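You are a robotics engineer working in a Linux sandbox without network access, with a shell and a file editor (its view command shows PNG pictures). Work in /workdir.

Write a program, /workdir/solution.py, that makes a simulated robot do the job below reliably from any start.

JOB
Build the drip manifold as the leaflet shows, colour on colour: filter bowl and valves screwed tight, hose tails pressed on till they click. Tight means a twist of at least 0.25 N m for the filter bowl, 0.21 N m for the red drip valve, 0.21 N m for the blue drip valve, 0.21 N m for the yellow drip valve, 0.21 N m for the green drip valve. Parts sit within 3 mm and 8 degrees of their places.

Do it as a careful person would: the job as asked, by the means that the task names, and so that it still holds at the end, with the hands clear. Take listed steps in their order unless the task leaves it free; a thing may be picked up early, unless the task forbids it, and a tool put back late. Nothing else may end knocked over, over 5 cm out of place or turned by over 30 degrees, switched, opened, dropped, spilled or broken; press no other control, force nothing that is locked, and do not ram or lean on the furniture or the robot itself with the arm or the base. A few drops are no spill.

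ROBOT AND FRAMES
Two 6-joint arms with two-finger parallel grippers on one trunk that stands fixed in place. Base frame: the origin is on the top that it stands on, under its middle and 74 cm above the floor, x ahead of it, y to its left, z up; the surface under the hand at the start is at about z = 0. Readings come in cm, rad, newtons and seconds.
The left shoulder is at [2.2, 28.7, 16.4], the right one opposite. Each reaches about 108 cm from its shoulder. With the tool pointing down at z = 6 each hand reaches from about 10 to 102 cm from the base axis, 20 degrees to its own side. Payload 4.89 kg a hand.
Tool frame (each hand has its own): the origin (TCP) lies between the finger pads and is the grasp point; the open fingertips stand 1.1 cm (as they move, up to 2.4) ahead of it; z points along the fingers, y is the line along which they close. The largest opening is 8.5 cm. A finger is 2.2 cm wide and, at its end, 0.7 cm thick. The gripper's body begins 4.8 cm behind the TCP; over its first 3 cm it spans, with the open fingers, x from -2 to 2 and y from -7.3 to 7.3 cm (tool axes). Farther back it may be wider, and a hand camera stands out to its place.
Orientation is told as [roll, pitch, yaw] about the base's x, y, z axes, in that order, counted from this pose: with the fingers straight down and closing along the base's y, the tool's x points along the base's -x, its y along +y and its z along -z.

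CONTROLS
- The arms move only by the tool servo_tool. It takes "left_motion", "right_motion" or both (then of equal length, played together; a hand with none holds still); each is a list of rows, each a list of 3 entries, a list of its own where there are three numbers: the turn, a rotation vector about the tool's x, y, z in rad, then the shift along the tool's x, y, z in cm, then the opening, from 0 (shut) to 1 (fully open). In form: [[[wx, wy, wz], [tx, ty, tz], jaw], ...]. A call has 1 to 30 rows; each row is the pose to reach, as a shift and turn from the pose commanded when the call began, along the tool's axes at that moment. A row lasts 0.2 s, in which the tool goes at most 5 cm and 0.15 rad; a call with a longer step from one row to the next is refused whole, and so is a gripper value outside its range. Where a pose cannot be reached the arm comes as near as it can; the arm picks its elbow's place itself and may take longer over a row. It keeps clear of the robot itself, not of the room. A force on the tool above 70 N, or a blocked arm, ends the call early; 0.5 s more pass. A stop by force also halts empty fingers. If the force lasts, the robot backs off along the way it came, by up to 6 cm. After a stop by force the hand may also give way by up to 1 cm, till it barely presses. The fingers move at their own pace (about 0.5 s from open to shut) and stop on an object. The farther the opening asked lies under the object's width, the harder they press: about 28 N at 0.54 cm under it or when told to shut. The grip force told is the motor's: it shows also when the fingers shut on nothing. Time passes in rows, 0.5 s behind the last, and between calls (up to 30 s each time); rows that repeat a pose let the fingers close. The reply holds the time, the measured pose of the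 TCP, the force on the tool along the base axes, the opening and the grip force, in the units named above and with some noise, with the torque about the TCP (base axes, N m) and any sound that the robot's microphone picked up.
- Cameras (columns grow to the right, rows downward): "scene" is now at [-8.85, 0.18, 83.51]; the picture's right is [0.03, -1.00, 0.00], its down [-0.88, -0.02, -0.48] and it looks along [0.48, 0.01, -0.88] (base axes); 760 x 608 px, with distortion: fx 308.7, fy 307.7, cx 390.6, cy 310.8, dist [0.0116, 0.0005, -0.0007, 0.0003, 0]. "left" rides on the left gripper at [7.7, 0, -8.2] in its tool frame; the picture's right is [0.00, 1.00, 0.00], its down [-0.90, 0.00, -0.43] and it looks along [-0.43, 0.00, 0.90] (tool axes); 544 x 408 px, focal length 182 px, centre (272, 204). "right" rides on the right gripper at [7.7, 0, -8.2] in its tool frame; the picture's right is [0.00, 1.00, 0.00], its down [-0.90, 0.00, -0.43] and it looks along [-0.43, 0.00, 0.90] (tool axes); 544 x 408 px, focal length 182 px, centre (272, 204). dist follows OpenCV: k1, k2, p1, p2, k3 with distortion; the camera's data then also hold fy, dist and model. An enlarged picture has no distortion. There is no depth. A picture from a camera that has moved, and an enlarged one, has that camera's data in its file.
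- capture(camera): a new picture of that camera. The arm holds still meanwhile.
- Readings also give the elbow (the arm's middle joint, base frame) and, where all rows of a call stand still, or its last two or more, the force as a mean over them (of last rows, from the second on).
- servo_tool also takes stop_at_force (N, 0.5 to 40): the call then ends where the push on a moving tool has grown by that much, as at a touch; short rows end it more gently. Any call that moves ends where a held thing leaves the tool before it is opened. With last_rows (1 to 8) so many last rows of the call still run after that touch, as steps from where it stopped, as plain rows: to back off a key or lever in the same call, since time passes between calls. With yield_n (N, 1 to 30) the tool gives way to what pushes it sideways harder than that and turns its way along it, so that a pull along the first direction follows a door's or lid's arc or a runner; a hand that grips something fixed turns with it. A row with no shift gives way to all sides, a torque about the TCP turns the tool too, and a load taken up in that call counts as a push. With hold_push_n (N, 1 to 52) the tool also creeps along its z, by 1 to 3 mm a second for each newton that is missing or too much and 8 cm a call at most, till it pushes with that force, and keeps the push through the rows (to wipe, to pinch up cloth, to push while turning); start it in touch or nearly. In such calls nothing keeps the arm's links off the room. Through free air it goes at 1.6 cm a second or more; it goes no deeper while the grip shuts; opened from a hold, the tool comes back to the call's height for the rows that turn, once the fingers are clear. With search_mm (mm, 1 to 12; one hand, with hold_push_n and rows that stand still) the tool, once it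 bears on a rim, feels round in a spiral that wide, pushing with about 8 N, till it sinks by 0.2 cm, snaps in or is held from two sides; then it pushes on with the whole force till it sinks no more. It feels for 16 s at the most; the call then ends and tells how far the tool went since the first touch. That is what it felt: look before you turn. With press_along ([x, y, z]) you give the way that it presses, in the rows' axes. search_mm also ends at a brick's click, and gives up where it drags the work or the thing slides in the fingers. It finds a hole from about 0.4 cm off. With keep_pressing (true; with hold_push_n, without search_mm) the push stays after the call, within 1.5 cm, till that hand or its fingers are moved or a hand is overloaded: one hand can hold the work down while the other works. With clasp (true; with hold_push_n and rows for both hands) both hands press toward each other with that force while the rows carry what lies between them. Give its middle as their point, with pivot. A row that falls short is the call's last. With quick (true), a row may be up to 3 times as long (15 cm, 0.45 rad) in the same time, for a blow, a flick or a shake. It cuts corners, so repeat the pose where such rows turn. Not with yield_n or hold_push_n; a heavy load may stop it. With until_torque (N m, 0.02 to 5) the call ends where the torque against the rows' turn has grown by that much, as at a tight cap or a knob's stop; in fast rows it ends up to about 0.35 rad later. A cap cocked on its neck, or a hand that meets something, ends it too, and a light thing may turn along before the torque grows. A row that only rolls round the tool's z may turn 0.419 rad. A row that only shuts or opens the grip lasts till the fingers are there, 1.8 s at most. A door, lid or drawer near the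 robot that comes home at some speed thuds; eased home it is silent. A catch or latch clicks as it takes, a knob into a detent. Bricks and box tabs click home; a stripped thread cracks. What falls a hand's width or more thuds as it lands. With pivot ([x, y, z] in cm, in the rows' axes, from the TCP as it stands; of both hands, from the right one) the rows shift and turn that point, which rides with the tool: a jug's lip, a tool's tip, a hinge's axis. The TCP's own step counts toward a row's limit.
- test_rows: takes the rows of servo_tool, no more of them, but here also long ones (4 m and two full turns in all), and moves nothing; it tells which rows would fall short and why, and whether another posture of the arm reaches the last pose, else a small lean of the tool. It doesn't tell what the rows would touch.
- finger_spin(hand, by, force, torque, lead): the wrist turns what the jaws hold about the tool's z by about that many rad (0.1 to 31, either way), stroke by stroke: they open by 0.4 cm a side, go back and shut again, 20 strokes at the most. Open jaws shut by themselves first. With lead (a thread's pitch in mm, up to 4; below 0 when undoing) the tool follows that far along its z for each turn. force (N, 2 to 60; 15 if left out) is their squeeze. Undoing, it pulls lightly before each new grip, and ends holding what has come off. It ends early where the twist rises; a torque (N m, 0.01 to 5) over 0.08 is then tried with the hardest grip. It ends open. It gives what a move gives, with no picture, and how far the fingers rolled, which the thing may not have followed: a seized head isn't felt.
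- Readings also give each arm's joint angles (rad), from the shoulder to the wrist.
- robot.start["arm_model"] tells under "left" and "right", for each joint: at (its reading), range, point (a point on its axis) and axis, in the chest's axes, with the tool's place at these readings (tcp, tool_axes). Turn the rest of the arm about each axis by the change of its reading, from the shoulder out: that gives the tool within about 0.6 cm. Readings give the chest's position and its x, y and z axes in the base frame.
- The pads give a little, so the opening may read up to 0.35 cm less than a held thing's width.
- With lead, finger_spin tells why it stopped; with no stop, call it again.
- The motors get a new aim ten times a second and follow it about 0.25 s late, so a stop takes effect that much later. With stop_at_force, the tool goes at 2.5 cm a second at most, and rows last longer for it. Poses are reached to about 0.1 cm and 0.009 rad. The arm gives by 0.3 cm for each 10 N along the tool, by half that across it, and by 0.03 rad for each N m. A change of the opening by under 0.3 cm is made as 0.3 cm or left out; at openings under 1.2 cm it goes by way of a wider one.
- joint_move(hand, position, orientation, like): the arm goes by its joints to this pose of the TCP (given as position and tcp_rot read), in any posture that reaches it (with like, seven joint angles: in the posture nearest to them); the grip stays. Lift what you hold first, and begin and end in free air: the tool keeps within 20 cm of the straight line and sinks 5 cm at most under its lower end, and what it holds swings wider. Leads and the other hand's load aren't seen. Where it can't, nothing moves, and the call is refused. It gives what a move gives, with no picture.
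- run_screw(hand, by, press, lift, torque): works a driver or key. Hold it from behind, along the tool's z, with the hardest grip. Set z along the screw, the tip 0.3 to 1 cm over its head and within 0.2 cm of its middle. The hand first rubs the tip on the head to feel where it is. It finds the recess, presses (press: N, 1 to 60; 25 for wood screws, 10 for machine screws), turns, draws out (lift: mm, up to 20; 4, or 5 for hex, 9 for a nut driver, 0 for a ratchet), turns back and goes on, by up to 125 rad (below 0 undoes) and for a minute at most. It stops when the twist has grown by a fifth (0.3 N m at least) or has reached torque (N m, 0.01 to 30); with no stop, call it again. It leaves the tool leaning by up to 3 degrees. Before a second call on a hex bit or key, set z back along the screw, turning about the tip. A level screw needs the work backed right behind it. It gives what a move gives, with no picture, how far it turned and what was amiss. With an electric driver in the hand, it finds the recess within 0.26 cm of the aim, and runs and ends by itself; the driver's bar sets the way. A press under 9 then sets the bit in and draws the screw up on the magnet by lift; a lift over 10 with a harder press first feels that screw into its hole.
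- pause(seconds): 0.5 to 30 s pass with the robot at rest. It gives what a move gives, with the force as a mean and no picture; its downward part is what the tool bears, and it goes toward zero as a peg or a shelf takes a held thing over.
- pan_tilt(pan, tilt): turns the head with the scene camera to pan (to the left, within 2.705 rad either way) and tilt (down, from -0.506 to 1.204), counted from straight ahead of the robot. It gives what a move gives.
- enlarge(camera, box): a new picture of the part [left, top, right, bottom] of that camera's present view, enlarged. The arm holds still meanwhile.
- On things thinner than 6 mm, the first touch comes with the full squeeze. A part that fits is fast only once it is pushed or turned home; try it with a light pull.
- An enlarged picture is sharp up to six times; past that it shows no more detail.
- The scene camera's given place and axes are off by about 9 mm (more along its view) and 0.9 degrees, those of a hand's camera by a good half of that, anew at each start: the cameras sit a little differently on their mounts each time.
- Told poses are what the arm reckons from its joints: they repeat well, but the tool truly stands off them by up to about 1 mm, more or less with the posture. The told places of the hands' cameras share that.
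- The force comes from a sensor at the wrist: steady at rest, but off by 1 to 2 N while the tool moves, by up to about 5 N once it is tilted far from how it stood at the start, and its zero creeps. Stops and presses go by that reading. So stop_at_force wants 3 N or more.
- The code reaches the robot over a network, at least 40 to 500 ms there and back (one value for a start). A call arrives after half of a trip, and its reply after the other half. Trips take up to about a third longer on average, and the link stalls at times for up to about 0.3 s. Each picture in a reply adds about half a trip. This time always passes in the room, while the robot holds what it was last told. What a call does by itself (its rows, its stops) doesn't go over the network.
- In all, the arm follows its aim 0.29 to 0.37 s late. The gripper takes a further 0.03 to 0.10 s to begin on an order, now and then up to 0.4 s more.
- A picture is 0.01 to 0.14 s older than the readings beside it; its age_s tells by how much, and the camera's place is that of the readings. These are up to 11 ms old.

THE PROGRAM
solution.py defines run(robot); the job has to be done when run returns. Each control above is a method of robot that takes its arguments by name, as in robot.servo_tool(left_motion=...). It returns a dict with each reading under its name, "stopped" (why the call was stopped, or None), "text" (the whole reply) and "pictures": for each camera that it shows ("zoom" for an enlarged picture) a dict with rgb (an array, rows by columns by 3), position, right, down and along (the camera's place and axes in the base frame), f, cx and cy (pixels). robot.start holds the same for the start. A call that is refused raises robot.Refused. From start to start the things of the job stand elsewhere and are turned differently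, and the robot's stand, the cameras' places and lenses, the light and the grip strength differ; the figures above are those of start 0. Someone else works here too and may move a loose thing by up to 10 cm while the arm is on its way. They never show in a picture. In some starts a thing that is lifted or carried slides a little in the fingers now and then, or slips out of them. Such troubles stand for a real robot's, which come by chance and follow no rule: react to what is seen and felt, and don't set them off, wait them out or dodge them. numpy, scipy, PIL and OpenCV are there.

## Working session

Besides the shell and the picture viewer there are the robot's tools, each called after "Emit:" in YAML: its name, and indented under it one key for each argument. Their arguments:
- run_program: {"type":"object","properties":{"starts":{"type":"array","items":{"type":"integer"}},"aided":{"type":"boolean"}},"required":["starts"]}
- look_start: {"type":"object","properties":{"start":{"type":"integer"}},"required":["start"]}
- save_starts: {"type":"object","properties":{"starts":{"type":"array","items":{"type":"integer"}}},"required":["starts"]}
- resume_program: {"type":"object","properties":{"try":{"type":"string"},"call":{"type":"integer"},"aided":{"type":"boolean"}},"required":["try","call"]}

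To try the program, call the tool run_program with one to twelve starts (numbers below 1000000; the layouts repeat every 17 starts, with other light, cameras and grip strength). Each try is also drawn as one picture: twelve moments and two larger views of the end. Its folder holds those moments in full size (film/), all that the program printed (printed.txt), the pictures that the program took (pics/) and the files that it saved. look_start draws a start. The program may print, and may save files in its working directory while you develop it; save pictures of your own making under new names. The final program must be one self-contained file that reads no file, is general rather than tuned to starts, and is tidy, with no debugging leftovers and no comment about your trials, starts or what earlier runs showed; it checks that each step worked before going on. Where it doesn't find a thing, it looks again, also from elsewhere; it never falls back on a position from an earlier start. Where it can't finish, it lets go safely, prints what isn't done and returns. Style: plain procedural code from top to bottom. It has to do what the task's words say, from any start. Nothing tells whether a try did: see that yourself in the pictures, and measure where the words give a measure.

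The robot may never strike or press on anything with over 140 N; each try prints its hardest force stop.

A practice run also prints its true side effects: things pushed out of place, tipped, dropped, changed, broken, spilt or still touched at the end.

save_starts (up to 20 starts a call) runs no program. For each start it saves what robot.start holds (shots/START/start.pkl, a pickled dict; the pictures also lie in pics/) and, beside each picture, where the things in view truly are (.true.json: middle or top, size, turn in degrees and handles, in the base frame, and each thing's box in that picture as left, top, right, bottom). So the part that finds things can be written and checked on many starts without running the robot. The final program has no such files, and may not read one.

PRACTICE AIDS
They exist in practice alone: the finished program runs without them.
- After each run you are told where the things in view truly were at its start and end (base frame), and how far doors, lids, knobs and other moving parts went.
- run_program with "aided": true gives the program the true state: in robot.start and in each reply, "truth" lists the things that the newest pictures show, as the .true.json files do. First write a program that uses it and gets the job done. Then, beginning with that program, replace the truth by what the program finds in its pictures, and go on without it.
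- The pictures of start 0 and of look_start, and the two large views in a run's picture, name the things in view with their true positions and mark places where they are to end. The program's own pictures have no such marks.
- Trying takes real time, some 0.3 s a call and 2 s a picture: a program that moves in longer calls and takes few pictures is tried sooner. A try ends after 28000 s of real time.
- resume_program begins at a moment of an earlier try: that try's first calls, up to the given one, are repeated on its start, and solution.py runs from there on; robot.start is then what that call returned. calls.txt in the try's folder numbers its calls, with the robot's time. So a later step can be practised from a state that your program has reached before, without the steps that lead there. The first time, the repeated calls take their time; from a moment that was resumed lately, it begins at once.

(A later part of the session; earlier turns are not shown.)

```bash
cd /workdir && wc -l src/*.py && cat dev/build.sh
```

```text
  250 src/a_shapes.py
  174 src/b_edges.py
  210 src/c_find.py
  196 src/d_move.py
  268 src/e_plan.py
  504 src/f_job.py
 1602 total
#!/bin/bash
# usage: build.sh [LIMIT]   (without LIMIT: the clean program)
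cd /workdir
python3 - <<'PY'
import glob
open('solution.py','w').write('\n\n\n'.join(open(f).read().strip('\n') for f in sorted(glob.glob('src/[a-y]_*.py')))+'\n')
PY
if [ -n "$1" ]; then echo "LIMIT=$1; STOP_AFTER=${2:-99}" >> solution.py; cat dev/debug.py >> solution.py; fi
python3 -m py_compile solution.py && wc -l solution.py
```

```bash
cd /workdir && cat src/f_job.py
```

```text
# ---------------------------------------------------------------- looking round

SURVEY_Z = 32
SURVEYS = (((54, 51), (54, 31), (54, 10), (38, 10), (38, 31), (38, 51)),
           ((46, 60), (62, 58), (62, 40), (46, 40), (46, 20), (46, 0), (28, 0), (28, 22), (33, 40), (28, 60)))


def park():
    move(raised(tool_pose(), SURVEY_Z))
    move(upright_pose((38, 52 * SIDES[state.hand], SURVEY_Z), 0))


def use(hand):
    """Makes that hand the one at work; the other waits at its side of the table."""
    if hand != state.hand:
        park()
    state.hand = hand


def view_from(place, z, box=WIDE):
    """A view with the TCP over the place, at that height if there is room."""
    pose = upright_pose(off_base(np.r_[max(place[0], 22), place[1], z], KEEP_OUT), 0)
    travel(raised(pose, clear_height([pose])) if z < SURVEY_Z else pose)
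    command("pause", seconds=0.5)
    return look(box)


def survey(places):
    """Views of the whole table, each half by its own hand."""
    views = {}
    for hand in sorted(SIDES, key=lambda hand: hand != state.hand):
        use(hand)
        views[hand] = [view_from((x, y * SIDES[hand]), SURVEY_Z, NARROW) for x, y in places]
    return views


def calibrate_camera():
    """Finds how the hand's camera sits on its mount, from views of the board on three sides."""
    for z in (18, 21):
        centre, views = state.board["origin"], []
        move(upright_pose(centre + [3, 0, SURVEY_Z], 0))
        for yaw in np.array([-1.6, 0, 1.6]) * SIDES[state.hand]:
            move(upright_pose(centre + turn(yaw * UP) @ [3, 0, z], yaw))
            command("pause", seconds=0.5)
            views.append(look())
        board, fix, support = calibrate(detect_board(views[-1:], []) or state.board, views)
        if support > 0.55:
            state.board, state.fixes[state.hand] = board, fix
            return
    raise Setback("the board is not clearly seen")


def take_stock(views):
    """Updates the loose parts that the views show, and looks in them for those that are lost."""
    for part in state.loose:
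        showing = [view for view in views if in_picture(view, skin(part)).mean() > 0.9]
        if part["likeness"] and len(showing) > 1:
            anew = refined(part, showing)
            part.update(anew if anew["likeness"] > LIKELY else dict(likeness=0))
    lost, known = ([part for part in state.loose if bool(part["likeness"]) == sure] for sure in (False, True))
    scenery = scenery_of(state.board, state.leaflet) + [skin(part) for part in known]
    found = detect_parts(views, [name_of(part) for part in lost], scenery, known + fittings(state.board) + state.mirages)
    for part in lost:
        index = next((i for i, one in enumerate(found) if name_of(one) == name_of(part)), None)
        if index is not None:
            part.update(found.pop(index))


def get_bearings(places):
    """Finds the board, the leaflet, the parts and the free table."""
    views = survey(places)
    state.board = detect_board(sum(views.values(), []), [])
    if not state.board:
        raise Setback("the board is not in sight")
    for hand in reversed(list(views)):
        use(hand)
        calibrate_camera()
    views = [corrected(view, state.fixes[hand]) for hand in views for view in views[hand]]
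    state.leaflet = detect_leaflet(views)
    if not state.leaflet:
        raise Setback("the leaflet is not in sight")
    state.loose = [dict(solid(kind, colour, -50 * UP, np.eye(3)), likeness=0) for kind, colour, _ in steps()]
    take_stock(views)
    state.bare = bare_table(views)


def search(part, effort):
    """Looks for a lost part round its last place, and with more effort over the whole table."""
    if effort == 0 and part["origin"][2] > -10:
        take_stock([view_from(part["origin"] + offset, 26) for offset in ((10, -9, 0), (10, 9, 0), (-2, 9, 0), (-2, -9, 0))])
    elif effort < 3:
        take_stock(sum(survey(SURVEYS[effort % 2 - 1]).values(), []))
        state.mirages = []


def locate(name):
    """A loose part of that name, measured from close by."""
    part = min((part for part in state.loose if name_of(part) == name), key=lambda part: part["likeness"])
    efforts = iter(range(6))
    for _ in range(6):
        if not part["likeness"]:
            search(part, next(efforts))
            continue
        place, expected = middle(part), dict(part)
        use("left" if place[1] > (5 if state.hand == "left" else 18) else "right")
        views = [view_from(place + (2, -8, 0), place[2] + 11)]
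        for offset in ((2, 8, 0), (9, 1, 0), (-4, 1, 0)):
            views.append(view_from(place + offset, place[2] + 11))
            part.update(refined(part, views, thorough=True))
            if part["likeness"] > SURE:
                break
        take_stock(views)
        if not part["likeness"]:
            state.mirages.append(expected)
        elif np.linalg.norm(middle(part) - place) < 3:
            if part["kind"] == "valve":
                part["lever"] = lever_direction(part, views)
            return part
    raise Setback("it is nowhere to be seen")


def check_board():
    """Measures the board's place anew, since work on it shifts it; returns the view."""
    command("pause", seconds=0.5)
    back, board = tool_pose(), state.board
    for _ in range(3):
        view = look(WIDE)
        board = fit(board, board_outline, [view], FLAT, (0.6, 0.4, 0.3, 0.2, 0.15, 0.15), board["origin"])
        if edge_support(view, *board_outline(board, view["eye"])) > 0.55:
            state.board = board
            return view
        views = [view_from(state.board["origin"] + (6, aside, 0), SURVEY_Z) for aside in (-6, 6)]
        board = detect_board(views, state.board["mounted"]) or state.board
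        back, state.board = compose(board, relative(state.board, back)), board
        travel(back)
    raise Setback("the board is not clearly seen")


def check_grip():
    """Measures how the part sits in the fingers; it may have slid or swivelled there."""
    pose, hinge = tool_pose(), np.eye(3)[0 if state.held["kind"] == "seal" else 1]
    part, pivot = compose(pose, state.held), backed(pose, -2 if state.held["kind"] in RINGS else -1.5)["origin"]
    view = look_at(skin(part), 1.2)
    view["free"] = view["whole"]
    reaches, tight, loose = (0.3, 0.2, 0.15, 0.1, 0.1), np.r_[0.3, 0.03, 0.08, 0.01 + 0.02 * hinge], np.r_[1, 0.03, 1, 0.01 + 0.2 * hinge]
    if part["kind"] in RINGS:
        tight = loose = [0.3, 0.05, 0.08 if part["kind"] == "seal" else 1, 0.2, 0.1, 0.01]
    best = rated(fit(part, outline, [view], tight, reaches, pivot, pose["axes"]), [view])
    shifts, needed = grid(span(-1.2, 1.2, 0.15), [0], span(-1.5, 1.5, 0.15) * loose[2]) @ pose["axes"].T, best["likeness"] + 0.1
    for tilt in np.linspace(-0.75, 0.75, 11) if best["likeness"] < 0.75 else ():
        slid = moved(part, 0, tilt * pose["axes"] @ hinge, pivot)
        slid = moved(slid, shifts[shift_scores(view, slid, shifts).argmax()])
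        slid = rated(fit(slid, outline, [view], loose, reaches, pivot, pose["axes"]), [view])
        if slid["likeness"] > max(needed, best["likeness"]):
            best = slid
    state.held = relative(pose, best)


# ---------------------------------------------------------------- handling

# For each kind of part, the height of its bottom as it meets its place, as it rests there, and once home.
HEIGHTS = {"screen": (7.64, 6.2, 6.2), "seal": (11.6, 6.2, 6.2), "bowl": (7.64, 7.2, 6.6),
           "washer": (7.88, 6.24, 6.24), "valve": (7.88, 7.1, 6.6), "tail": (12.4, 10.8, 10.6)}
# The twist that is aimed at in tightening, and the least that counts when the fingers slip sooner.
TWISTS = {"bowl": (0.48, 0.36), "valve": (0.38, 0.29)}


def steps():
    """Kind, colour and place on the board of each part, in the leaflet's order."""
    order = [("screen", "white", HEAD), ("seal", "orange", HEAD), ("bowl", "black", HEAD)]
    order += [("washer", "orange", port) for port in PORTS]
    order += [(kind, colour, port) for kind in ("valve", "tail") for colour, port in zip(state.board["colours"], PORTS)]
    return [(kind, colour, (*place[:2], HEIGHTS[kind][2])) for kind, colour, place in order]


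def place_of(step, z):
    return to_world(state.board, (*step[2][:2], z))


def reach_round(part, ways):
    """Brings the open fingers round the part, with a last look on the way; returns the grasp."""
    grasp = plan_grasp(part, ways)
    pose, width = grasp["pose"], grasp["width"]
    travel(backed(pose, HOVER), width + 1.2)
    command("pause", seconds=0.5)
    view = look_at(skin(part), 1.5)
    anew = fit(part, outline, [view], [0.4, 0.4, 0.03, 1e-3, 1e-3, 1e-3], (0.4, 0.3, 0.2, 0.15, 0.1), middle(part))
    if likeness(view, anew) < 0.3:
        raise Setback("it is no longer where it was")
    pose = moved(pose, middle(anew) - middle(part))
    part.update(anew)
    move(backed(pose, HOVER - 2))
    touched = move(backed(pose, 1), guard=6)
    if not touched:
        settle(backed(pose, 1))
        touched = move(pose, guard=4, step=0.2)
    if touched:
        # The fingertips swing forward as they close, so they need that much room.
        move(backed(tool_pose(), tip_ahead(width) - tip_ahead(width + 1.2) + (0 if part["kind"] in RINGS else 0.1)))
    return dict(grasp, short=np.linalg.norm(tool_pose()["origin"] - pose["origin"]))


def ease_off(seal, gap):
    """Lifts the seal half off its peg, which leaves no room for a finger inside it.

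    The ring folds up under the least squeeze, so the fingers barely touch it.
    Returns False if the fingers find that it lies flat on something instead.
    """
    if reach_round(seal, rim_grasps)["short"] > 0.4:
        move(backed(tool_pose(), HOVER))
        return False
    set_gap(gap + 0.37)
    set_gap(gap)
    lifted, heights = backed(tool_pose(), 1), height_map(without=seal)
    way = min(np.outer((1, -1), lifted["axes"][:, 0]), key=lambda way: max(3, heights[near(seal["origin"] + 3 * way, 3)].max()))
    follow([lifted, lifted, moved(lifted, 1.1 * way), moved(lifted, 2.2 * way)])
    seal.update(moved(seal, 1.2 * way))
    let_go(7)
    return True


def pick(part):
    """Grips the part and lifts it clear."""
    grasp = reach_round(part, wall_grasps if part["kind"] == "seal" else grasps)
    state.tried.append(grasp["pose"]["axes"])
    if grasp["short"] > (0.8 if part["kind"] in RINGS else 0.6):
        raise Setback("something is in the way of the fingers")
    if abs(set_gap(0) - grasp["width"]) > 0.45:
        set_gap(grasp["width"] + 1.2)
        raise Setback("the fingers missed it")
    state.loose = [other for other in state.loose if other is not part]
    state.held = relative(tool_pose(), solid(*name_of(part), part["origin"], part["axes"]))
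    aside = middle(state.held)[1]
    state.held = moved(state.held, np.array([0, np.sign(aside) * SEAL_WALL * (part["kind"] == "seal") - aside, 0]))
    move(moved(tool_pose(), 3 * UP), step=0.8)
    state.tried.pop()


def let_go(distance):
    """Opens the fingers a little and draws them back."""
    set_gap(reading("finger_gap") + 0.9)
    move(backed(tool_pose(), distance), step=2)


def set_down():
    """Leaves the held part on a free spot of the table."""
    state.placed = False
    check_grip()
    pose = plan_set_down()
    travel(moved(pose, 4 * UP))
    if not move(moved(pose, UP), guard=4):
        move(moved(pose, -UP), guard=4, step=0.2)
    state.loose.append(dict(compose(tool_pose(), state.held), likeness=LIKELY))
    let_go(7)


def held_slant():
    return angle_between(state.held["axes"][:, 2], -UP)


def fetch(name):
    """Takes a part so that it points along the fingers; one that lies is stood up first."""
    for light_gap in (5.53, 5.55, 5.51, 5.53, 5.56, 5.48):
        part = locate(name)
        on_peg = name[0] == "seal" and part["origin"][2] > 1.3 and angle_between(part["axes"][:, 2], UP) < 0.15
        if on_peg and ease_off(part, light_gap):
            continue
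        pick(part)
        if held_slant() < END_ON:
            return
        set_down()
    raise Setback("it cannot be taken the right way up")


def held_height():
    return compose(tool_pose(), state.held)["origin"][2]


def lower_onto(step, axes):
    """Lowers the held part from above its place; returns whether it is ready to be let go."""
    kind, (entry, rest, _) = step[0], HEIGHTS[step[0]]
    above = pose_holding(place_of(step, entry + 0.6), axes)
    if move(above, guard=5):
        return False
    settle(above)
    if kind == "seal":
        # The finger inside the ring has no room beside the screen, so the ring slides down by itself.
        return True
    move(pose_holding(place_of(step, rest - 0.6), axes), guard=4, step=0.15)
    slack = 0.9 if kind == "washer" else 0.25
    if held_height() > rest + slack:
        servo(still_rows(3, 0), hold_push_n=6, search_mm=4, press_along=[float(v) for v in -above["axes"][2]])
    return held_height() < rest + 1.4 * slack


def put_on(step):
    """Carries the held part to its place, lowers it and lets go of it."""
    kind, (entry, rest, _) = step[0], HEIGHTS[step[0]]
    hover = entry + {"seal": 3, "bowl": 7}.get(kind, 5)
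    for _ in range(3):
        axes = plan_placing(place_of(step, entry if kind == "seal" else rest))
        travel(pose_holding(place_of(step, hover), axes))
        check_board()
        check_grip()
        if held_slant() > END_ON + 0.1 or abs(reading("finger_gap") - GRIPS[kind][0]) > 0.45:
            raise Setback("it has shifted in the fingers")
        state.tried.append(axes)
        move(pose_holding(place_of(step, hover - 1.5), axes))
        state.placed = True
        if lower_onto(step, axes):
            let_go(4 if kind == "seal" else 8)
            return
        move(moved(tool_pose(), (hover - held_height()) * UP), step=1)
    raise Setback("it does not go onto its place")


def seat_ring(step, ring):
    """Centres a ring that has caught askew on the thread between the fingers, then pushes it down."""
    inner, outer = 2 * SHAPES[step[0]]["profile"][0, 0], 2 * SHAPES[step[0]]["radius"]
    seat = place_of(step, step[2][2] + 0.12 + tip_ahead(outer))
    poses = [upright_pose(seat, yaw) for yaw in YAWS]
    costs = [40 * (pose["axes"][:, 0] @ ring["axes"][:, 2]) ** 2 for pose in poses]
    pose = plan_on_board(seat, poses, costs, outer + 2)
    move(backed(pose, 7), outer + 2)
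    if not move(pose, guard=4):
        set_gap(outer - 0.3)
        set_gap(outer + 1)
    move(backed(pose, 2.8), step=2)
    set_gap(inner + 0.2)
    move(backed(pose, 0.5), guard=5, step=0.2)
    let_go(8)


def seen_on_place(step, height):
    """The part as it shows on its place: level at about that height or, if it is a ring, askew."""
    check_board()
    place, radius = place_of(step, height), SHAPES[step[0]]["radius"]
    beside = [one for one in fittings(state.board) if np.linalg.norm(one["origin"][:2] - place[:2]) < 1]
    level = dict(solid(*step[:2], place, np.eye(3)), beside=beside)
    guesses = [(moved(level, rise * UP), [0.02, 0.02, 1, 0.02, 0.02, 1e-3]) for rise in (0, 0.6, 1.3)]
    for way in circle(1, 0, 8) if step[0] in RINGS else ():
        askew = moved(level, UP + 0.15 * radius * way, 0.4 * np.cross(UP, way), place)
        guesses.append((askew, [0.2, 0.2, 0.03, 0.1, 0.1, 1e-3]))
    view = look_at(skin(level) + 0.6 * UP, 2)
    return max((rated(fit(guess, outline, [view], freedom, (0.4, 0.3, 0.2, 0.15, 0.1), guess["origin"]), [view])
                for guess, freedom in guesses), key=lambda part: part["likeness"] - 0.05 * (part["origin"][2] > height + 0.5))


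def height_on_place(step, expected):
    """The height at which the part sits on its place; one that sits badly counts as loose again."""
    highest, tries = (HEIGHTS[step[0]][1] + 0.5, 5) if step[0] in RINGS else (HEIGHTS[step[0]][1] + 0.35, 2)
    for count in range(tries):
        if count and step[0] in RINGS:
            seat_ring(step, part)
        elif count:
            travel(upright_pose(place_of(step, tool_pose()["origin"][2]), heading(tool_pose())))
        part = seen_on_place(step, expected)
        if part["likeness"] > 0.45 and part["origin"][2] < highest:
            return part["origin"][2]
    state.placed = False
    state.loose.append(dict(part, beside=[], likeness=part["likeness"] * (part["likeness"] > 0.45)))
    raise Setback("it does not sit on its place")


def regrip(goal, width):
    """Lets go of a screwed part, winds the wrist back by half a turn and grips again.

    Returns what the sensor reads for no twist at all.
    """
    set_gap(width + 0.8)
    pose = tool_pose()
    twist = attitude(pose)[1]
    back = np.pi if twist + np.pi < MAX_TWIST else 0
    rolls = [dict(pose, axes=pose["axes"] @ turn(-angle * UP)) for angle in np.arange(1, 9) * np.pi / 8 if back]
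    follow(rolls + [upright_pose(goal, heading(pose) + twist + back)] * 3)
    no_twist = reading("torque")[2]
    if set_gap(0) < width - 0.45:
        raise Setback("the fingers missed it")
    return no_twist


def room_to_turn():
    return attitude(tool_pose())[1] + MAX_TWIST


def stroke():
    """Turns the gripped part clockwise by up to half a turn; returns whether it resisted."""
    count = int(np.clip(room_to_turn() * 8 / np.pi, 1, 8))
    rows = [row(k * np.pi / 8 * UP, (0, 0, 0), 0) for k in range(1, count + 1)]
    return "torque" in (servo(rows, hold_push_n=5, until_torque=0.1)["stopped"] or "")


def tighten(aim, no_twist):
    """Turns on in small steps, pressing the board to the table; returns the greatest twist felt at rest."""
    twist = 0
    for count in range(10):
        if twist > aim or room_to_turn() < -0.05 or (count > 2 and twist < 0.1):
            break
        servo([row(angle * UP, (0, 0, 0), 0) for angle in (0, 0.04, 0.08)], hold_push_n=10)
        twist = max(twist, reading("torque")[2] - no_twist)
    return twist


def screw_tight(step):
    """Screws the part down in half turns till it resists, and tightens it."""
    (width, height), (aim, least), pose = GRIPS[step[0]], TWISTS[step[0]], tool_pose()
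    goal = place_of(step, step[2][2] + height + tip_ahead(width) - 0.6)
    pose = upright_pose(goal, heading(pose) + attitude(pose)[1])
    move(backed(pose, 6), width + 0.8)
    if move(pose, guard=6):
        raise Setback("something is in the way of the fingers")
    for _ in range(11):
        no_twist = regrip(goal, width)
        if stroke() and tighten(aim, no_twist) > least:
            let_go(8)
            return
    raise Setback("it does not get tight")


def press_home(step):
    """Presses on the top of the hose tail with shut fingers till it clicks."""
    pose = tool_pose()
    top = place_of(step, HEIGHTS["tail"][1] + SHAPES["tail"]["height"] + tip_ahead(0))
    pose = upright_pose(top, heading(pose) + attitude(pose)[1])
    move(backed(pose, 3))
    set_gap(0)
    for push in (36, 50):
        move(backed(pose, 1))
        settle(backed(pose, 1))
        if move(backed(pose, -0.8), guard=4, step=0.25):
            servo(still_rows(8, 0), hold_push_n=push)
        move(backed(pose, 5))
        if "snap" in state.sounds or "click" in state.sounds:
            set_gap(FULL_GAP)
            return
    raise Setback("it does not click")


def mount(step):
    """Fetches one part, puts it on and fastens it, with a look at it after each."""
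    kind, (_, rest, home) = step[0], HEIGHTS[step[0]]
    if state.held:
        set_down()
    if not state.placed:
        fetch(step[:2])
        state.sounds = ""
        put_on(step)
    height = height_on_place(step, rest)
    if rest != home:
        press_home(step) if kind == "tail" else screw_tight(step)
        height = height_on_place(step, home)
    if height > home + 0.35:
        raise Setback("it sits too high")
    state.board["mounted"].append(step)


def back_off():
    """After a setback: notes a dropped part as lost and takes the fingers out of the way."""
    command("pause", seconds=1)
    if state.held and reading("finger_gap") < 0.15:
        if not state.placed:
            state.loose.append(dict(solid(*name_of(state.held), tool_pose()["origin"] * (1, 1, 0), np.eye(3)), likeness=0))
        state.held = None
    if not state.held:
        let_go(float(np.clip(clear_height([tool_pose()]) - tool_pose()["origin"][2], 0, HOVER)))


def attempt(task, argument, tries):
    """Runs a task till it works out, at most that many times; returns whether it did."""
    for count in range(tries):
        try:
            if count:
                back_off()
            task(argument)
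            return True
        except (Setback, state.robot.Refused) as setback:
            print(f"Setback: {setback}")
    return False


def withdraw(_):
    """Puts down whatever is still held and takes the hand away."""
    back_off()
    if state.held:
        set_down()
    park()


def run(robot):
    begin(robot)
    for hand in SIDES:
        use(hand)
    if not any(attempt(get_bearings, places, 1) for places in SURVEYS * 2):
        attempt(withdraw, None, 2)
        print("Not done: the whole manifold, since the board or the leaflet was not found.")
        return
    for step in steps():
        print(f"Mounting the {step[1]} {step[0]}.")
        state.tried, state.placed = [], False
        if not attempt(mount, step, 7):
            break
    attempt(withdraw, None, 3)
    missing = [f"{colour} {kind}" for kind, colour, _ in steps()[len(state.board["mounted"]):]]
    print(f"Not done: {', '.join(missing)}." if missing else "The manifold is built.")
```

```bash
cd /workdir && cat src/d_move.py src/e_plan.py
```

```text
# ---------------------------------------------------------------- the arms

SIDES = {"left": 1, "right": -1}
FULL_GAP = 8.5
WRIST_BACK, WRIST_ASIDE, MAX_TWIST = 24.2, 12.7, 2.9
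KEEP_OUT = 27
# Parts of the hand camera's picture: all that lies beside the fingers, and somewhat more.
NARROW, WIDE = (118, 0, 426, 231), (90, 0, 454, 273)

state = SimpleNamespace()


class Setback(Exception):
    """A step did not work out; the caller looks again and retries."""


def begin(robot):
    """Sets up what the program knows of the robot and, as yet, of the table."""
    state.robot, state.readings, state.sounds = robot, dict(robot.start), ""
    state.board, state.leaflet, state.bare, state.loose = None, None, None, []
    state.hand, state.held, state.placed, state.tried, state.mirages = None, None, False, [], []
    state.bases, state.gaps, state.fixes, state.cameras = {}, {}, {}, {}
    for state.hand in SIDES:
        picture, pose = robot.start["pictures"][state.hand], tool_pose()
        axes = np.array([picture["right"], picture["down"], picture["along"]]).T
        state.cameras[state.hand] = dict(eye=to_local(pose, picture["position"]), axes=pose["axes"].T @ axes,
                                         f=picture["f"], centre=np.array([picture["cx"], picture["cy"]], float))
        state.bases[state.hand] = np.add(robot.start["arm_model"][state.hand]["point"][0], robot.start["chest position"])[:2]
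        state.gaps[state.hand], state.fixes[state.hand] = FULL_GAP, np.zeros(6)


def command(control, **arguments):
    reply = getattr(state.robot, control)(**arguments)
    state.readings.update(reply)
    state.sounds += str(reply.get("heard") or "")
    return reply


def reading(name):
    """The last reading of the hand at work."""
    return state.readings[f"{state.hand}_{name}"]


def tool_pose():
    axes = Rotation.from_euler("xyz", reading("tcp_rot")).as_matrix() @ DOWN
    return dict(origin=np.array(reading("position"), float), axes=axes)


def upright_pose(position, yaw):
    return dict(origin=np.array(position, float), axes=turn(yaw * UP) @ DOWN)


def backed(pose, distance):
    return dict(pose, origin=pose["origin"] - distance * pose["axes"][:, 2])


def raised(pose, z):
    return moved(pose, max(0, z - pose["origin"][2]) * UP)


def tip_ahead(gap):
    """How far the fingertips stand ahead of the TCP; they swing forward as they close."""
    return -3.28 + np.sqrt(5.7 ** 2 - (0.49 * gap - 0.5) ** 2)


def finger_boxes(gap):
    """Tips, fingers, knuckles and links as x, y and z ranges in the tool frame."""
    tip, half = tip_ahead(gap), gap / 2
    return [((-depth, depth), sorted((side * inner, side * outer)), zs) for side in (-1, 1)
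            for depth, inner, outer, zs in ((1.1, half, half + 0.75, (tip - 0.7, tip)),
                                            (1.1, half, half + 1.4, (tip - 3.7, tip - 0.7)),
                                            (2, half, half + 3.3, (-4.5, tip - 3.7)),
                                            (2, 0, 7.4, (-7, -4)))]


def off_base(position, radius):
    """The position, moved out to that distance from the arm's own base if it lies nearer."""
    outward = np.r_[position[:2] - state.bases[state.hand], 0]
    return position + unit(outward) * max(0, radius - np.linalg.norm(outward))


def heading(pose):
    """The yaw of the tool at which the last wrist joint is in the middle of its range."""
    x, y = backed(pose, WRIST_BACK)["origin"][:2] - state.bases[state.hand]
    return np.arctan2(y, x) + SIDES[state.hand] * np.arcsin(WRIST_ASIDE / max(np.hypot(x, y), 20))


def attitude(pose):
    """The tool's lean as a rotation vector, and how far the wrist is twisted from its middle."""
    lean = swing(-UP, pose["axes"][:, 2])
    level = turn(-lean) @ pose["axes"] @ DOWN
    return lean, (np.arctan2(level[1, 0], level[0, 0]) - heading(pose) + np.pi) % (2 * np.pi) - np.pi


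def line(start, goal, step=4.0):
    """Poses from start to goal that keep the wrist in its range and off the arm's own base."""
    ends, radii = [], [KEEP_OUT]
    for pose in (start, goal):
        lean, twist = attitude(pose)
        ends.append(np.r_[pose["origin"], lean, heading(pose) + twist])
        radii.append(np.linalg.norm(pose["origin"][:2] - state.bases[state.hand]))
    change = ends[1] - ends[0]
    count = int(max(np.linalg.norm(change[:3]) / step, (np.linalg.norm(change[3:6]) + abs(change[6])) / 0.14)) + 1
    return [dict(origin=off_base(values[:3], min(radii)), axes=turn(values[3:6]) @ turn(values[6] * UP) @ DOWN)
            for values in np.linspace(*ends, count + 1)[1:]]


def row(rotation, shift, gap):
    return [[float(v) for v in rotation], [float(v) for v in shift], float(np.clip(gap / FULL_GAP, 0, 1))]


def still_rows(count, gap):
    return [row((0, 0, 0), (0, 0, 0), gap)] * count


def rows_through(start, poses, gap):
    rows, last = [], np.zeros(3)
    for pose in poses:
        rotation = Rotation.from_matrix(start["axes"].T @ pose["axes"]).as_rotvec()
        ways = rotation, rotation - 2 * np.pi * unit(rotation)
        last = ways[np.linalg.norm(ways - last, axis=1).argmin()]
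        rows.append(row(last.round(6), to_local(start, pose["origin"]).round(6), gap))
    return rows


def servo(rows, **options):
    """Plays rows; raises a Setback if the held part is gone afterwards."""
    reply = command("servo_tool", **{f"{state.hand}_motion": rows}, **options)
    state.gaps[state.hand] = rows[-1][2] * FULL_GAP
    if state.held and reading("finger_gap") < 0.15:
        raise Setback("it slipped out of the fingers")
    return reply


def follow(poses, gap=None, guard=None):
    """Moves through the poses. With a guard force, returns whether a touch stopped the move."""
    start, options = tool_pose(), {"stop_at_force": guard} if guard else {}
    for first in range(0, len(poses), 22):
        chunk = poses[first:first + 22]
        reply = servo(rows_through(start, chunk, state.gaps[state.hand] if gap is None else gap), **options)
        if reply["stopped"] and guard:
            return True
        if reply["stopped"] or np.linalg.norm(tool_pose()["origin"] - chunk[-1]["origin"]) > 2.5:
            raise Setback(reply["stopped"] or "a pose was out of reach")
        start = chunk[-1]
    return False


def move(goal, gap=None, guard=None, step=4.0):
    return follow(line(tool_pose(), goal, step), gap, guard)


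def settle(goal):
    """Takes out what is left of the error after a move."""
    for _ in range(2):
        command("pause", seconds=0.5)
        if np.linalg.norm(backed(tool_pose(), -2)["origin"] - backed(goal, -2)["origin"]) < 0.06:
            return
        move(goal)


def set_gap(gap):
    if gap > 0:
        state.held = None
    servo(still_rows(1, gap))
    return reading("finger_gap")


def reachable(poses):
    """Asks the robot whether the tool can go over the top to the first pose and on through the rest."""
    start = tool_pose()
    way = line(raised(start, 20), raised(poses[0], 20))[::-1][::4][::-1] + poses
    reply = command("test_rows", **{f"{state.hand}_motion": rows_through(start, way, state.gaps[state.hand])})
    return "every row is in reach" in reply["text"]


def look(box=NARROW):
    """A view from the hand's camera, with what the gripper and its load cover marked."""
    picture = command("enlarge", camera=state.hand, box=[float(edge) for edge in box])["pictures"]["zoom"]
    view = make_view(picture, state.fixes[state.hand])
    cover = [to_world(tool_pose(), grid(*ranges)) for ranges in finger_boxes(reading("finger_gap"))]
    if state.held:
        cover.append(skin(compose(tool_pose(), state.held)))
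    return dict(view, whole=view["free"], free=blanked(view, view["free"], cover))


def look_at(points, margin):
    """An enlarged view of the points, with a margin in cm round them."""
    camera, points = state.cameras[state.hand], to_local(tool_pose(), np.atleast_2d(points))
    pixels, size = project(camera, points), 2 * camera["centre"]
    half = np.ptp(pixels, axis=0) / 2 + margin * camera["f"] / np.linalg.norm(points - camera["eye"], axis=1).min()
    half = size * np.clip((half / size).max(), 0.09, 0.5)
    centre = np.clip((pixels.min(0) + pixels.max(0)) / 2, half, size - half)
    return look(np.r_[centre - half, centre + half])


# ---------------------------------------------------------------- planning

# For each kind of part, its width where it is gripped and the height of that place.
GRIPS = {"screen": (2.76, 3.3), "seal": (0.8, 0.22), "bowl": (5.15, 4.0),
         "washer": (3.3, 0.22), "valve": (3.2, 1.55), "tail": (2.88, 1.55)}
NECKS = {"valve": (2.7, 3.6), "tail": (2.7, 2.7)}
SEAL_WALL = 2.39
# Angles between tool and part, with their costs. Up to END_ON the part can go straight to
# its place; a steeper grip first stands it on the table, or lays it down to be gripped anew.
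END_ON = 0.45
SLANTS = [(0, 0), (0.97, 2.8), (1.1, 3), (-0.77, 3), (1.2, 4.4), (-0.87, 4.4), (-1.0, 6), (-1.17, 6), (2.5, 7)]
SLANTS += [(sign * slant, cost) for sign in (-1, 1) for slant, cost in
           ((0.17, 0.5), (0.35, 1.3), (0.6, 3), (1.35, 6), (1.57, 6), (1.69, 6), (1.9, 6), (2.15, 7))]
# Room round the gripper, with the cost of having no more than that.
MARGINS = ((1.2, 0), (0.6, 0.6), (0.2, 2.2), (0, 7))
MAP_CELL, MAP_CORNER, MAP_SIZE = 0.2, np.array([-10, -80]), np.array([500, 800])
MAP_PLACES = grid(*(MAP_CORNER[i] + MAP_CELL * np.arange(MAP_SIZE[i]) for i in (0, 1)), [0]).reshape(*MAP_SIZE, 3)
CLUTTER = 6.0
HOVER = 9.0
YAWS = np.arange(24) * np.pi / 12


def cells(points):
    return tuple(np.clip(np.round((points[..., :2] - MAP_CORNER) / MAP_CELL), 0, MAP_SIZE - 1).astype(int).T)


def near(place, radius):
    return np.linalg.norm(MAP_PLACES[..., :2] - place[:2], axis=2) < radius


def widened(image, margin):
    size = 2 * round(margin / MAP_CELL) + 1
    return cv2.dilate(image, cv2.getStructuringElement(cv2.MORPH_ELLIPSE, (size, size)))


def heights_of(point_sets):
    heights, points = np.zeros(MAP_SIZE, np.float32), np.vstack(point_sets)
    np.maximum.at(heights, cells(points), points[:, 2])
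    return cv2.morphologyEx(heights, cv2.MORPH_CLOSE, np.ones((4, 4), np.uint8))


def board_points(board):
    """The top of the board's plate and of its pipes."""
    slabs = [((-BOARD_HALF[0], BOARD_HALF[0]), (-BOARD_HALF[1], BOARD_HALF[1]), BOARD_TOP), ((-5, 6.2), (-13.2, -10), PIPE_TOP)]
    slabs += [((x - 1.6, x + 1.6), (-13.2, 13.2), PIPE_TOP) for x in (PORTS[0][0], HEAD[0])]
    return to_world(board, np.vstack([grid(span(*xs, 0.4), span(*ys, 0.4), [z]) for xs, ys, z in slabs]))


def bare_table(views):
    """The cells in which the table shows, or would show but for the things of the job."""
    shown = np.max([sample(view["paint"]["table"] * view["free"], project(view, MAP_PLACES)) for view in views], 0)
    covered = heights_of([board_points(state.board)] + [skin(part) for part in state.loose if skin(part)[:, 2].min() < 0.5])
    return (cv2.GaussianBlur(shown, (0, 0), 4) > 0.3) | (widened(covered, 1) > 0)


def leaflet_points(leaflet):
    """The top of the leaflet, which stands like a tent."""
    tent = grid(span(-0.3, LEAFLET_DEPTH, 0.2), span(-LEAFLET_HALF - 0.3, LEAFLET_HALF + 0.3, 0.4), [0])
    tent[:, 2] = 1 + np.interp(tent[:, 0], (0, LEAFLET_RISE[0], LEAFLET_DEPTH), (0, LEAFLET_RISE[2], 0))
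    return to_world(leaflet, tent)


def can_rest(part):
    """Whether a part could lie like that: neither in the air nor inside the board or the leaflet."""
    points = skin(part)
    above = points[:, 2] - heights_of([board_points(state.board), leaflet_points(state.leaflet)])[cells(points)]
    return np.median(above) > -0.7 and above.min() < 3


def height_map(without=None):
    """How high things stand on the table; where the table doesn't show, unknown clutter may."""
    solids = fittings(state.board) + [part for part in state.loose if part is not without]
    things = heights_of([board_points(state.board), leaflet_points(state.leaflet)] + [skin(one) for one in solids])
    ground = np.where(state.bare, 0, CLUTTER)
    if without:
        ground[near(middle(without), 8)] = skin(without)[:, 2].min() - (0.9 if without["kind"] in RINGS else -0.2)
    return np.where(things > 0, np.maximum(things, ground), ground).astype(np.float32)


def box_points(ranges, step):
    points = grid(*(span(*ends, step) for ends in ranges))
    return points[((points == points[0]) | (points == points[-1])).any(1)]


def gripper_points(gap):
    """Points on the gripper in its tool frame, and how far above other things each has to stay."""
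    body = [((-3.9, 3.9), (-3.9, 3.9), (-20, -7)), ((-2, 2), (-7.4, 7.4), (-10.5, -7)),
            ((-5.7, -3), (-1.8, 1.8), (-12.5, -8)), ((3, 10.8), (-2.6, 2.6), (-12.2, -7.8))]
    fingers = np.vstack([box_points(ranges, 0.6) for ranges in finger_boxes(gap)])
    body = np.vstack([box_points(ranges, 1.2) for ranges in body])
    return np.vstack([fingers, body]), np.r_[np.where(fingers[:, 2] < -1.2, 0.3, 0), np.full(len(body), 2.0)]


def underside(pose, gripper):
    """Points of the gripper and the wrist that have to stay above the height map."""
    points, slack = gripper
    yaw = heading(pose)
    aside = np.array([-np.sin(yaw), np.cos(yaw), 0])
    inward = unit(np.cross(aside, pose["axes"][:, 2]))
    joints = backed(pose, WRIST_BACK)["origin"] + np.array([(0, 0), (10, 0), (10, 6), (10, 13)]) @ [inward, SIDES[state.hand] * aside]
    return np.vstack([to_world(pose, points) - np.outer(slack, UP), (joints[:, None] + circle(6, -7, 8)).reshape(-1, 3)])


def pose_cost(pose, gripper, maps):
    """What speaks against a pose: little room, a lean, a wrist near its base or its limit."""
    lean, twist = attitude(pose)
    if np.linalg.norm(lean) > 1.05 or abs(twist) > MAX_TWIST - 0.1:
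        return np.inf
    points = underside(pose, gripper)
    where = cells(points)
    tight = min([cost for heights, (_, cost) in zip(maps, MARGINS) if (points[:, 2] > heights[where]).all()], default=np.inf)
    reach = np.linalg.norm(backed(pose, WRIST_BACK)["origin"][:2] - state.bases[state.hand])
    repeats = sum(np.abs(np.diag(axes.T @ pose["axes"])).min() > 0.9 for axes in state.tried)
    return tight + 2 * np.linalg.norm(lean) + 0.1 * abs(twist) + 0.8 * max(0, KEEP_OUT - reach) + 2 * repeats


def cheapest_reachable(options, purpose):
    """The cheapest of the options whose poses the arm can reach."""
    options = [option for option in options if option["cost"] < np.inf]
    wrists = np.array([backed(option["pose"], WRIST_BACK)["origin"] for option in options])
    costs = np.array([option["cost"] for option in options])
    for _ in range(min(len(options), 30)):
        best = costs.argmin()
        if reachable([backed(options[best]["pose"], HOVER), options[best]["pose"], *options[best].get("then", [])]):
            return options[best]
        costs += 0.7 * (np.linalg.norm(wrists - wrists[best], axis=1) < 4)
        costs[best] = np.inf
    raise Setback(f"there is no room {purpose}")


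def grasp_pose(point, axes, width, depth):
    """The tool's pose when the fingertips, shut to that width, reach that deep past the point."""
    return backed(dict(origin=point, axes=axes), tip_ahead(width) - depth)


def grasps(part):
    """Ways to grip a part: round its side at several slants, or by its two ends."""
    axis, (width, height) = part["axes"][:, 2], GRIPS[part["kind"]]
    level = unit(np.cross(UP, axis) + [0, 1e-4, 0])
    for azimuth in YAWS:
        frame = np.c_[np.cross(level, axis), level, axis] @ turn(azimuth * UP)
        for slant, cost in SLANTS:
            axes = frame @ turn([0, slant, 0]) @ DOWN
            if "lever" in part and abs(slant) < END_ON:
                cost += 6 * ramp(abs(part["lever"] @ axes[:, 1]), 0.25, 0.75) ** 2
            for depth in (0.6, 1.0) if abs(slant) > END_ON else (0.6,):
                pose = grasp_pose(part["origin"] + height * axis, axes, width, depth)
                yield dict(pose=pose, width=width, slant=slant, cost=cost + 0.6 - depth)
            if part["kind"] in NECKS and abs(slant) > END_ON:
                neck_width, neck_height = NECKS[part["kind"]]
                pose = grasp_pose(part["origin"] + neck_height * axis, axes, neck_width, 0.1)
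                yield dict(pose=pose, width=neck_width, slant=None, cost=9)
        for sign in (-1, 1) if part["kind"] not in RINGS else ():
            length = SHAPES[part["kind"]]["height"]
            pose = grasp_pose(middle(part), frame @ turn([sign * np.pi / 2, 0, 0]) @ DOWN, length, 0.8)
            yield dict(pose=pose, width=length, slant=None, cost=8)


def wall_grasps(seal):
    """The soft seal stays round only if it is pinched by its wall, best where that stands highest."""
    (width, height), axis = GRIPS["seal"], seal["axes"][:, 2]
    for axes in (turn(yaw * UP) @ DOWN for yaw in YAWS):
        for outward in np.outer((-1, 1), unit(np.cross(axis, axes[:, 0]))):
            pose = grasp_pose(seal["origin"] + SEAL_WALL * outward + height * axis, axes, width, 0.45)
            yield dict(pose=pose, width=width, slant=0, cost=-20 * outward[2])


def rim_grasps(seal):
    """Ways to put the fingers round the outside of a level seal."""
    width = 2 * SHAPES["seal"]["radius"]
    for yaw in YAWS:
        yield dict(pose=grasp_pose(seal["origin"], turn(yaw * UP) @ DOWN, width, 0.6), width=width, slant=0, cost=0)


def plan_grasp(part, ways):
    heights = height_map(without=part)
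    maps = [widened(heights, margin) for margin, _ in MARGINS]
    options = [option for option in ways(part) if option["pose"]["axes"][2, 2] < -0.49]
    grippers = {width: gripper_points(width + 1.2) for width in {option["width"] for option in options}}
    for option in options:
        option["cost"] += pose_cost(option["pose"], grippers[option["width"]], maps)
    return cheapest_reachable(options, "to grip it")


def pose_holding(place, axes):
    """The tool's pose, turned little from those axes, that holds the part upright at the place."""
    axes = turn(swing(axes @ state.held["axes"][:, 2], UP)) @ axes
    return dict(origin=place - axes @ state.held["origin"], axes=axes)


def plan_on_board(place, poses, costs, gap):
    """The best of the poses, which have those costs of their own, for work at a place on the board."""
    heights = height_map()
    heights[near(place, 3.2) | (heights < PIPE_TOP + 0.1)] = 0
    maps, gripper = [widened(heights, margin) for margin, _ in MARGINS], gripper_points(gap)
    options = [dict(pose=pose, cost=cost + pose_cost(pose, gripper, maps)) for pose, cost in zip(poses, costs)]
    return cheapest_reachable(options, "at its place")["pose"]


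def plan_placing(place):
    """The tool's axes for putting the held part on its place, best with the camera along the board."""
    along = state.board["axes"][:, 1] * -np.sign(to_local(state.board, place)[1])
    poses = [pose_holding(place, state.board["axes"] @ turn(yaw * UP) @ DOWN) for yaw in YAWS[::2]]
    costs = [-1.5 * pose["axes"][:, 0] @ along for pose in poses]
    return plan_on_board(place, poses, costs, reading("finger_gap") + 0.9)["axes"]


def resting_poses():
    """Poses of the tool, with costs, that stand or lay the held part on the table at the origin."""
    for yaw in np.arange(16) * np.pi / 8:
        pose = upright_pose((0, 0, 0), yaw)
        axis = pose["axes"] @ state.held["axes"][:, 2]
        upright, slant = swing(axis, UP), angle_between(axis, UP)
        # A part that is let go slightly askew settles on its foot by itself.
        ways = [(upright * (1 - askew / max(slant, 0.3)), 4 * askew, False) for askew in (0, 0.17, 0.28)]
        ways.append((swing(axis, unit(axis * (1, 1, 0) + [1e-6, 0, 0])), 8, True))
        for rotation, cost, lying in [(np.zeros(3), 0, False)] if state.held["kind"] in RINGS else ways:
            leaning = moved(pose, 0, rotation)
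            part = compose(leaning, state.held)
            lowest = min(skin(part)[:, 2].min(), backed(leaning, -tip_ahead(reading("finger_gap")))["origin"][2])
            yield moved(leaning, -np.r_[middle(part)[:2], lowest]), cost, lying


def plan_set_down():
    """A pose that leaves the held part on free table: standing, else lying handy for the next grip."""
    heights = height_map()
    maps, gripper = [widened(heights, margin) for margin, _ in MARGINS], gripper_points(reading("finger_gap") + 1.2)
    room = cv2.distanceTransform(np.uint8(heights <= 0), cv2.DIST_L2, 5) * MAP_CELL
    sites = [site for site in grid(np.arange(14, 66, 3), np.arange(-60, 61, 3), [0])
             if room[cells(site)] > 4.5 and np.linalg.norm(site[:2] - state.bases[state.hand]) > KEEP_OUT + 2]
    site_costs = [0.03 * np.linalg.norm(site - tool_pose()["origin"]) - 0.3 * min(room[cells(site)], 8) for site in sites]
    options = []
    for pose, cost, lying in resting_poses():
        if underside(pose, gripper)[:len(gripper[0]), 2].min() < 0:
            continue
        again = [grasp["pose"] for grasp in (grasps(compose(pose, state.held)) if lying else ())
                 if grasp["slant"] in (1.1, -0.77) and abs(grasp["pose"]["axes"][2, 1]) < 0.1 > grasp["pose"]["axes"][2, 2]]
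        for index in np.argsort(site_costs)[:40]:
            option = dict(pose=moved(pose, sites[index]))
            option["cost"] = cost + site_costs[index] + pose_cost(option["pose"], gripper, maps)
            if lying and option["cost"] < np.inf:
                for then in (moved(one, sites[index]) for one in again[::2]):
                    options.append(dict(option, then=[then], cost=option["cost"] + pose_cost(then, gripper, maps)))
            else:
                options.append(option)
    return cheapest_reachable(options, "to set it down")["pose"]


def clear_height(poses):
    """The least height of the TCP at which the gripper and its load pass well over everything."""
    if state.bare is None:
        return SURVEY_Z
    heights = widened(height_map(), 2.5)
    points, slack = gripper_points(reading("finger_gap") if state.held else FULL_GAP)
    load = skin(state.held) if state.held else gripper_points(3)[0]
    gripper = np.vstack([points, load]), np.r_[slack, np.zeros(len(load))]
    return 2.5 + max((heights[cells(points)] - points[:, 2]).max() + pose["origin"][2]
                     for pose, points in ((pose, underside(pose, gripper)) for pose in poses))


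def travel(goal, gap=FULL_GAP):
    """Goes up, over and down to the goal, no higher than needed."""
    start = tool_pose()
    z = clear_height([start] + line(start, goal))
    corners = [start, raised(start, z), raised(goal, z), goal]
    follow([pose for a, b in zip(corners, corners[1:]) for pose in line(a, b)], 0 if state.held else gap)
```

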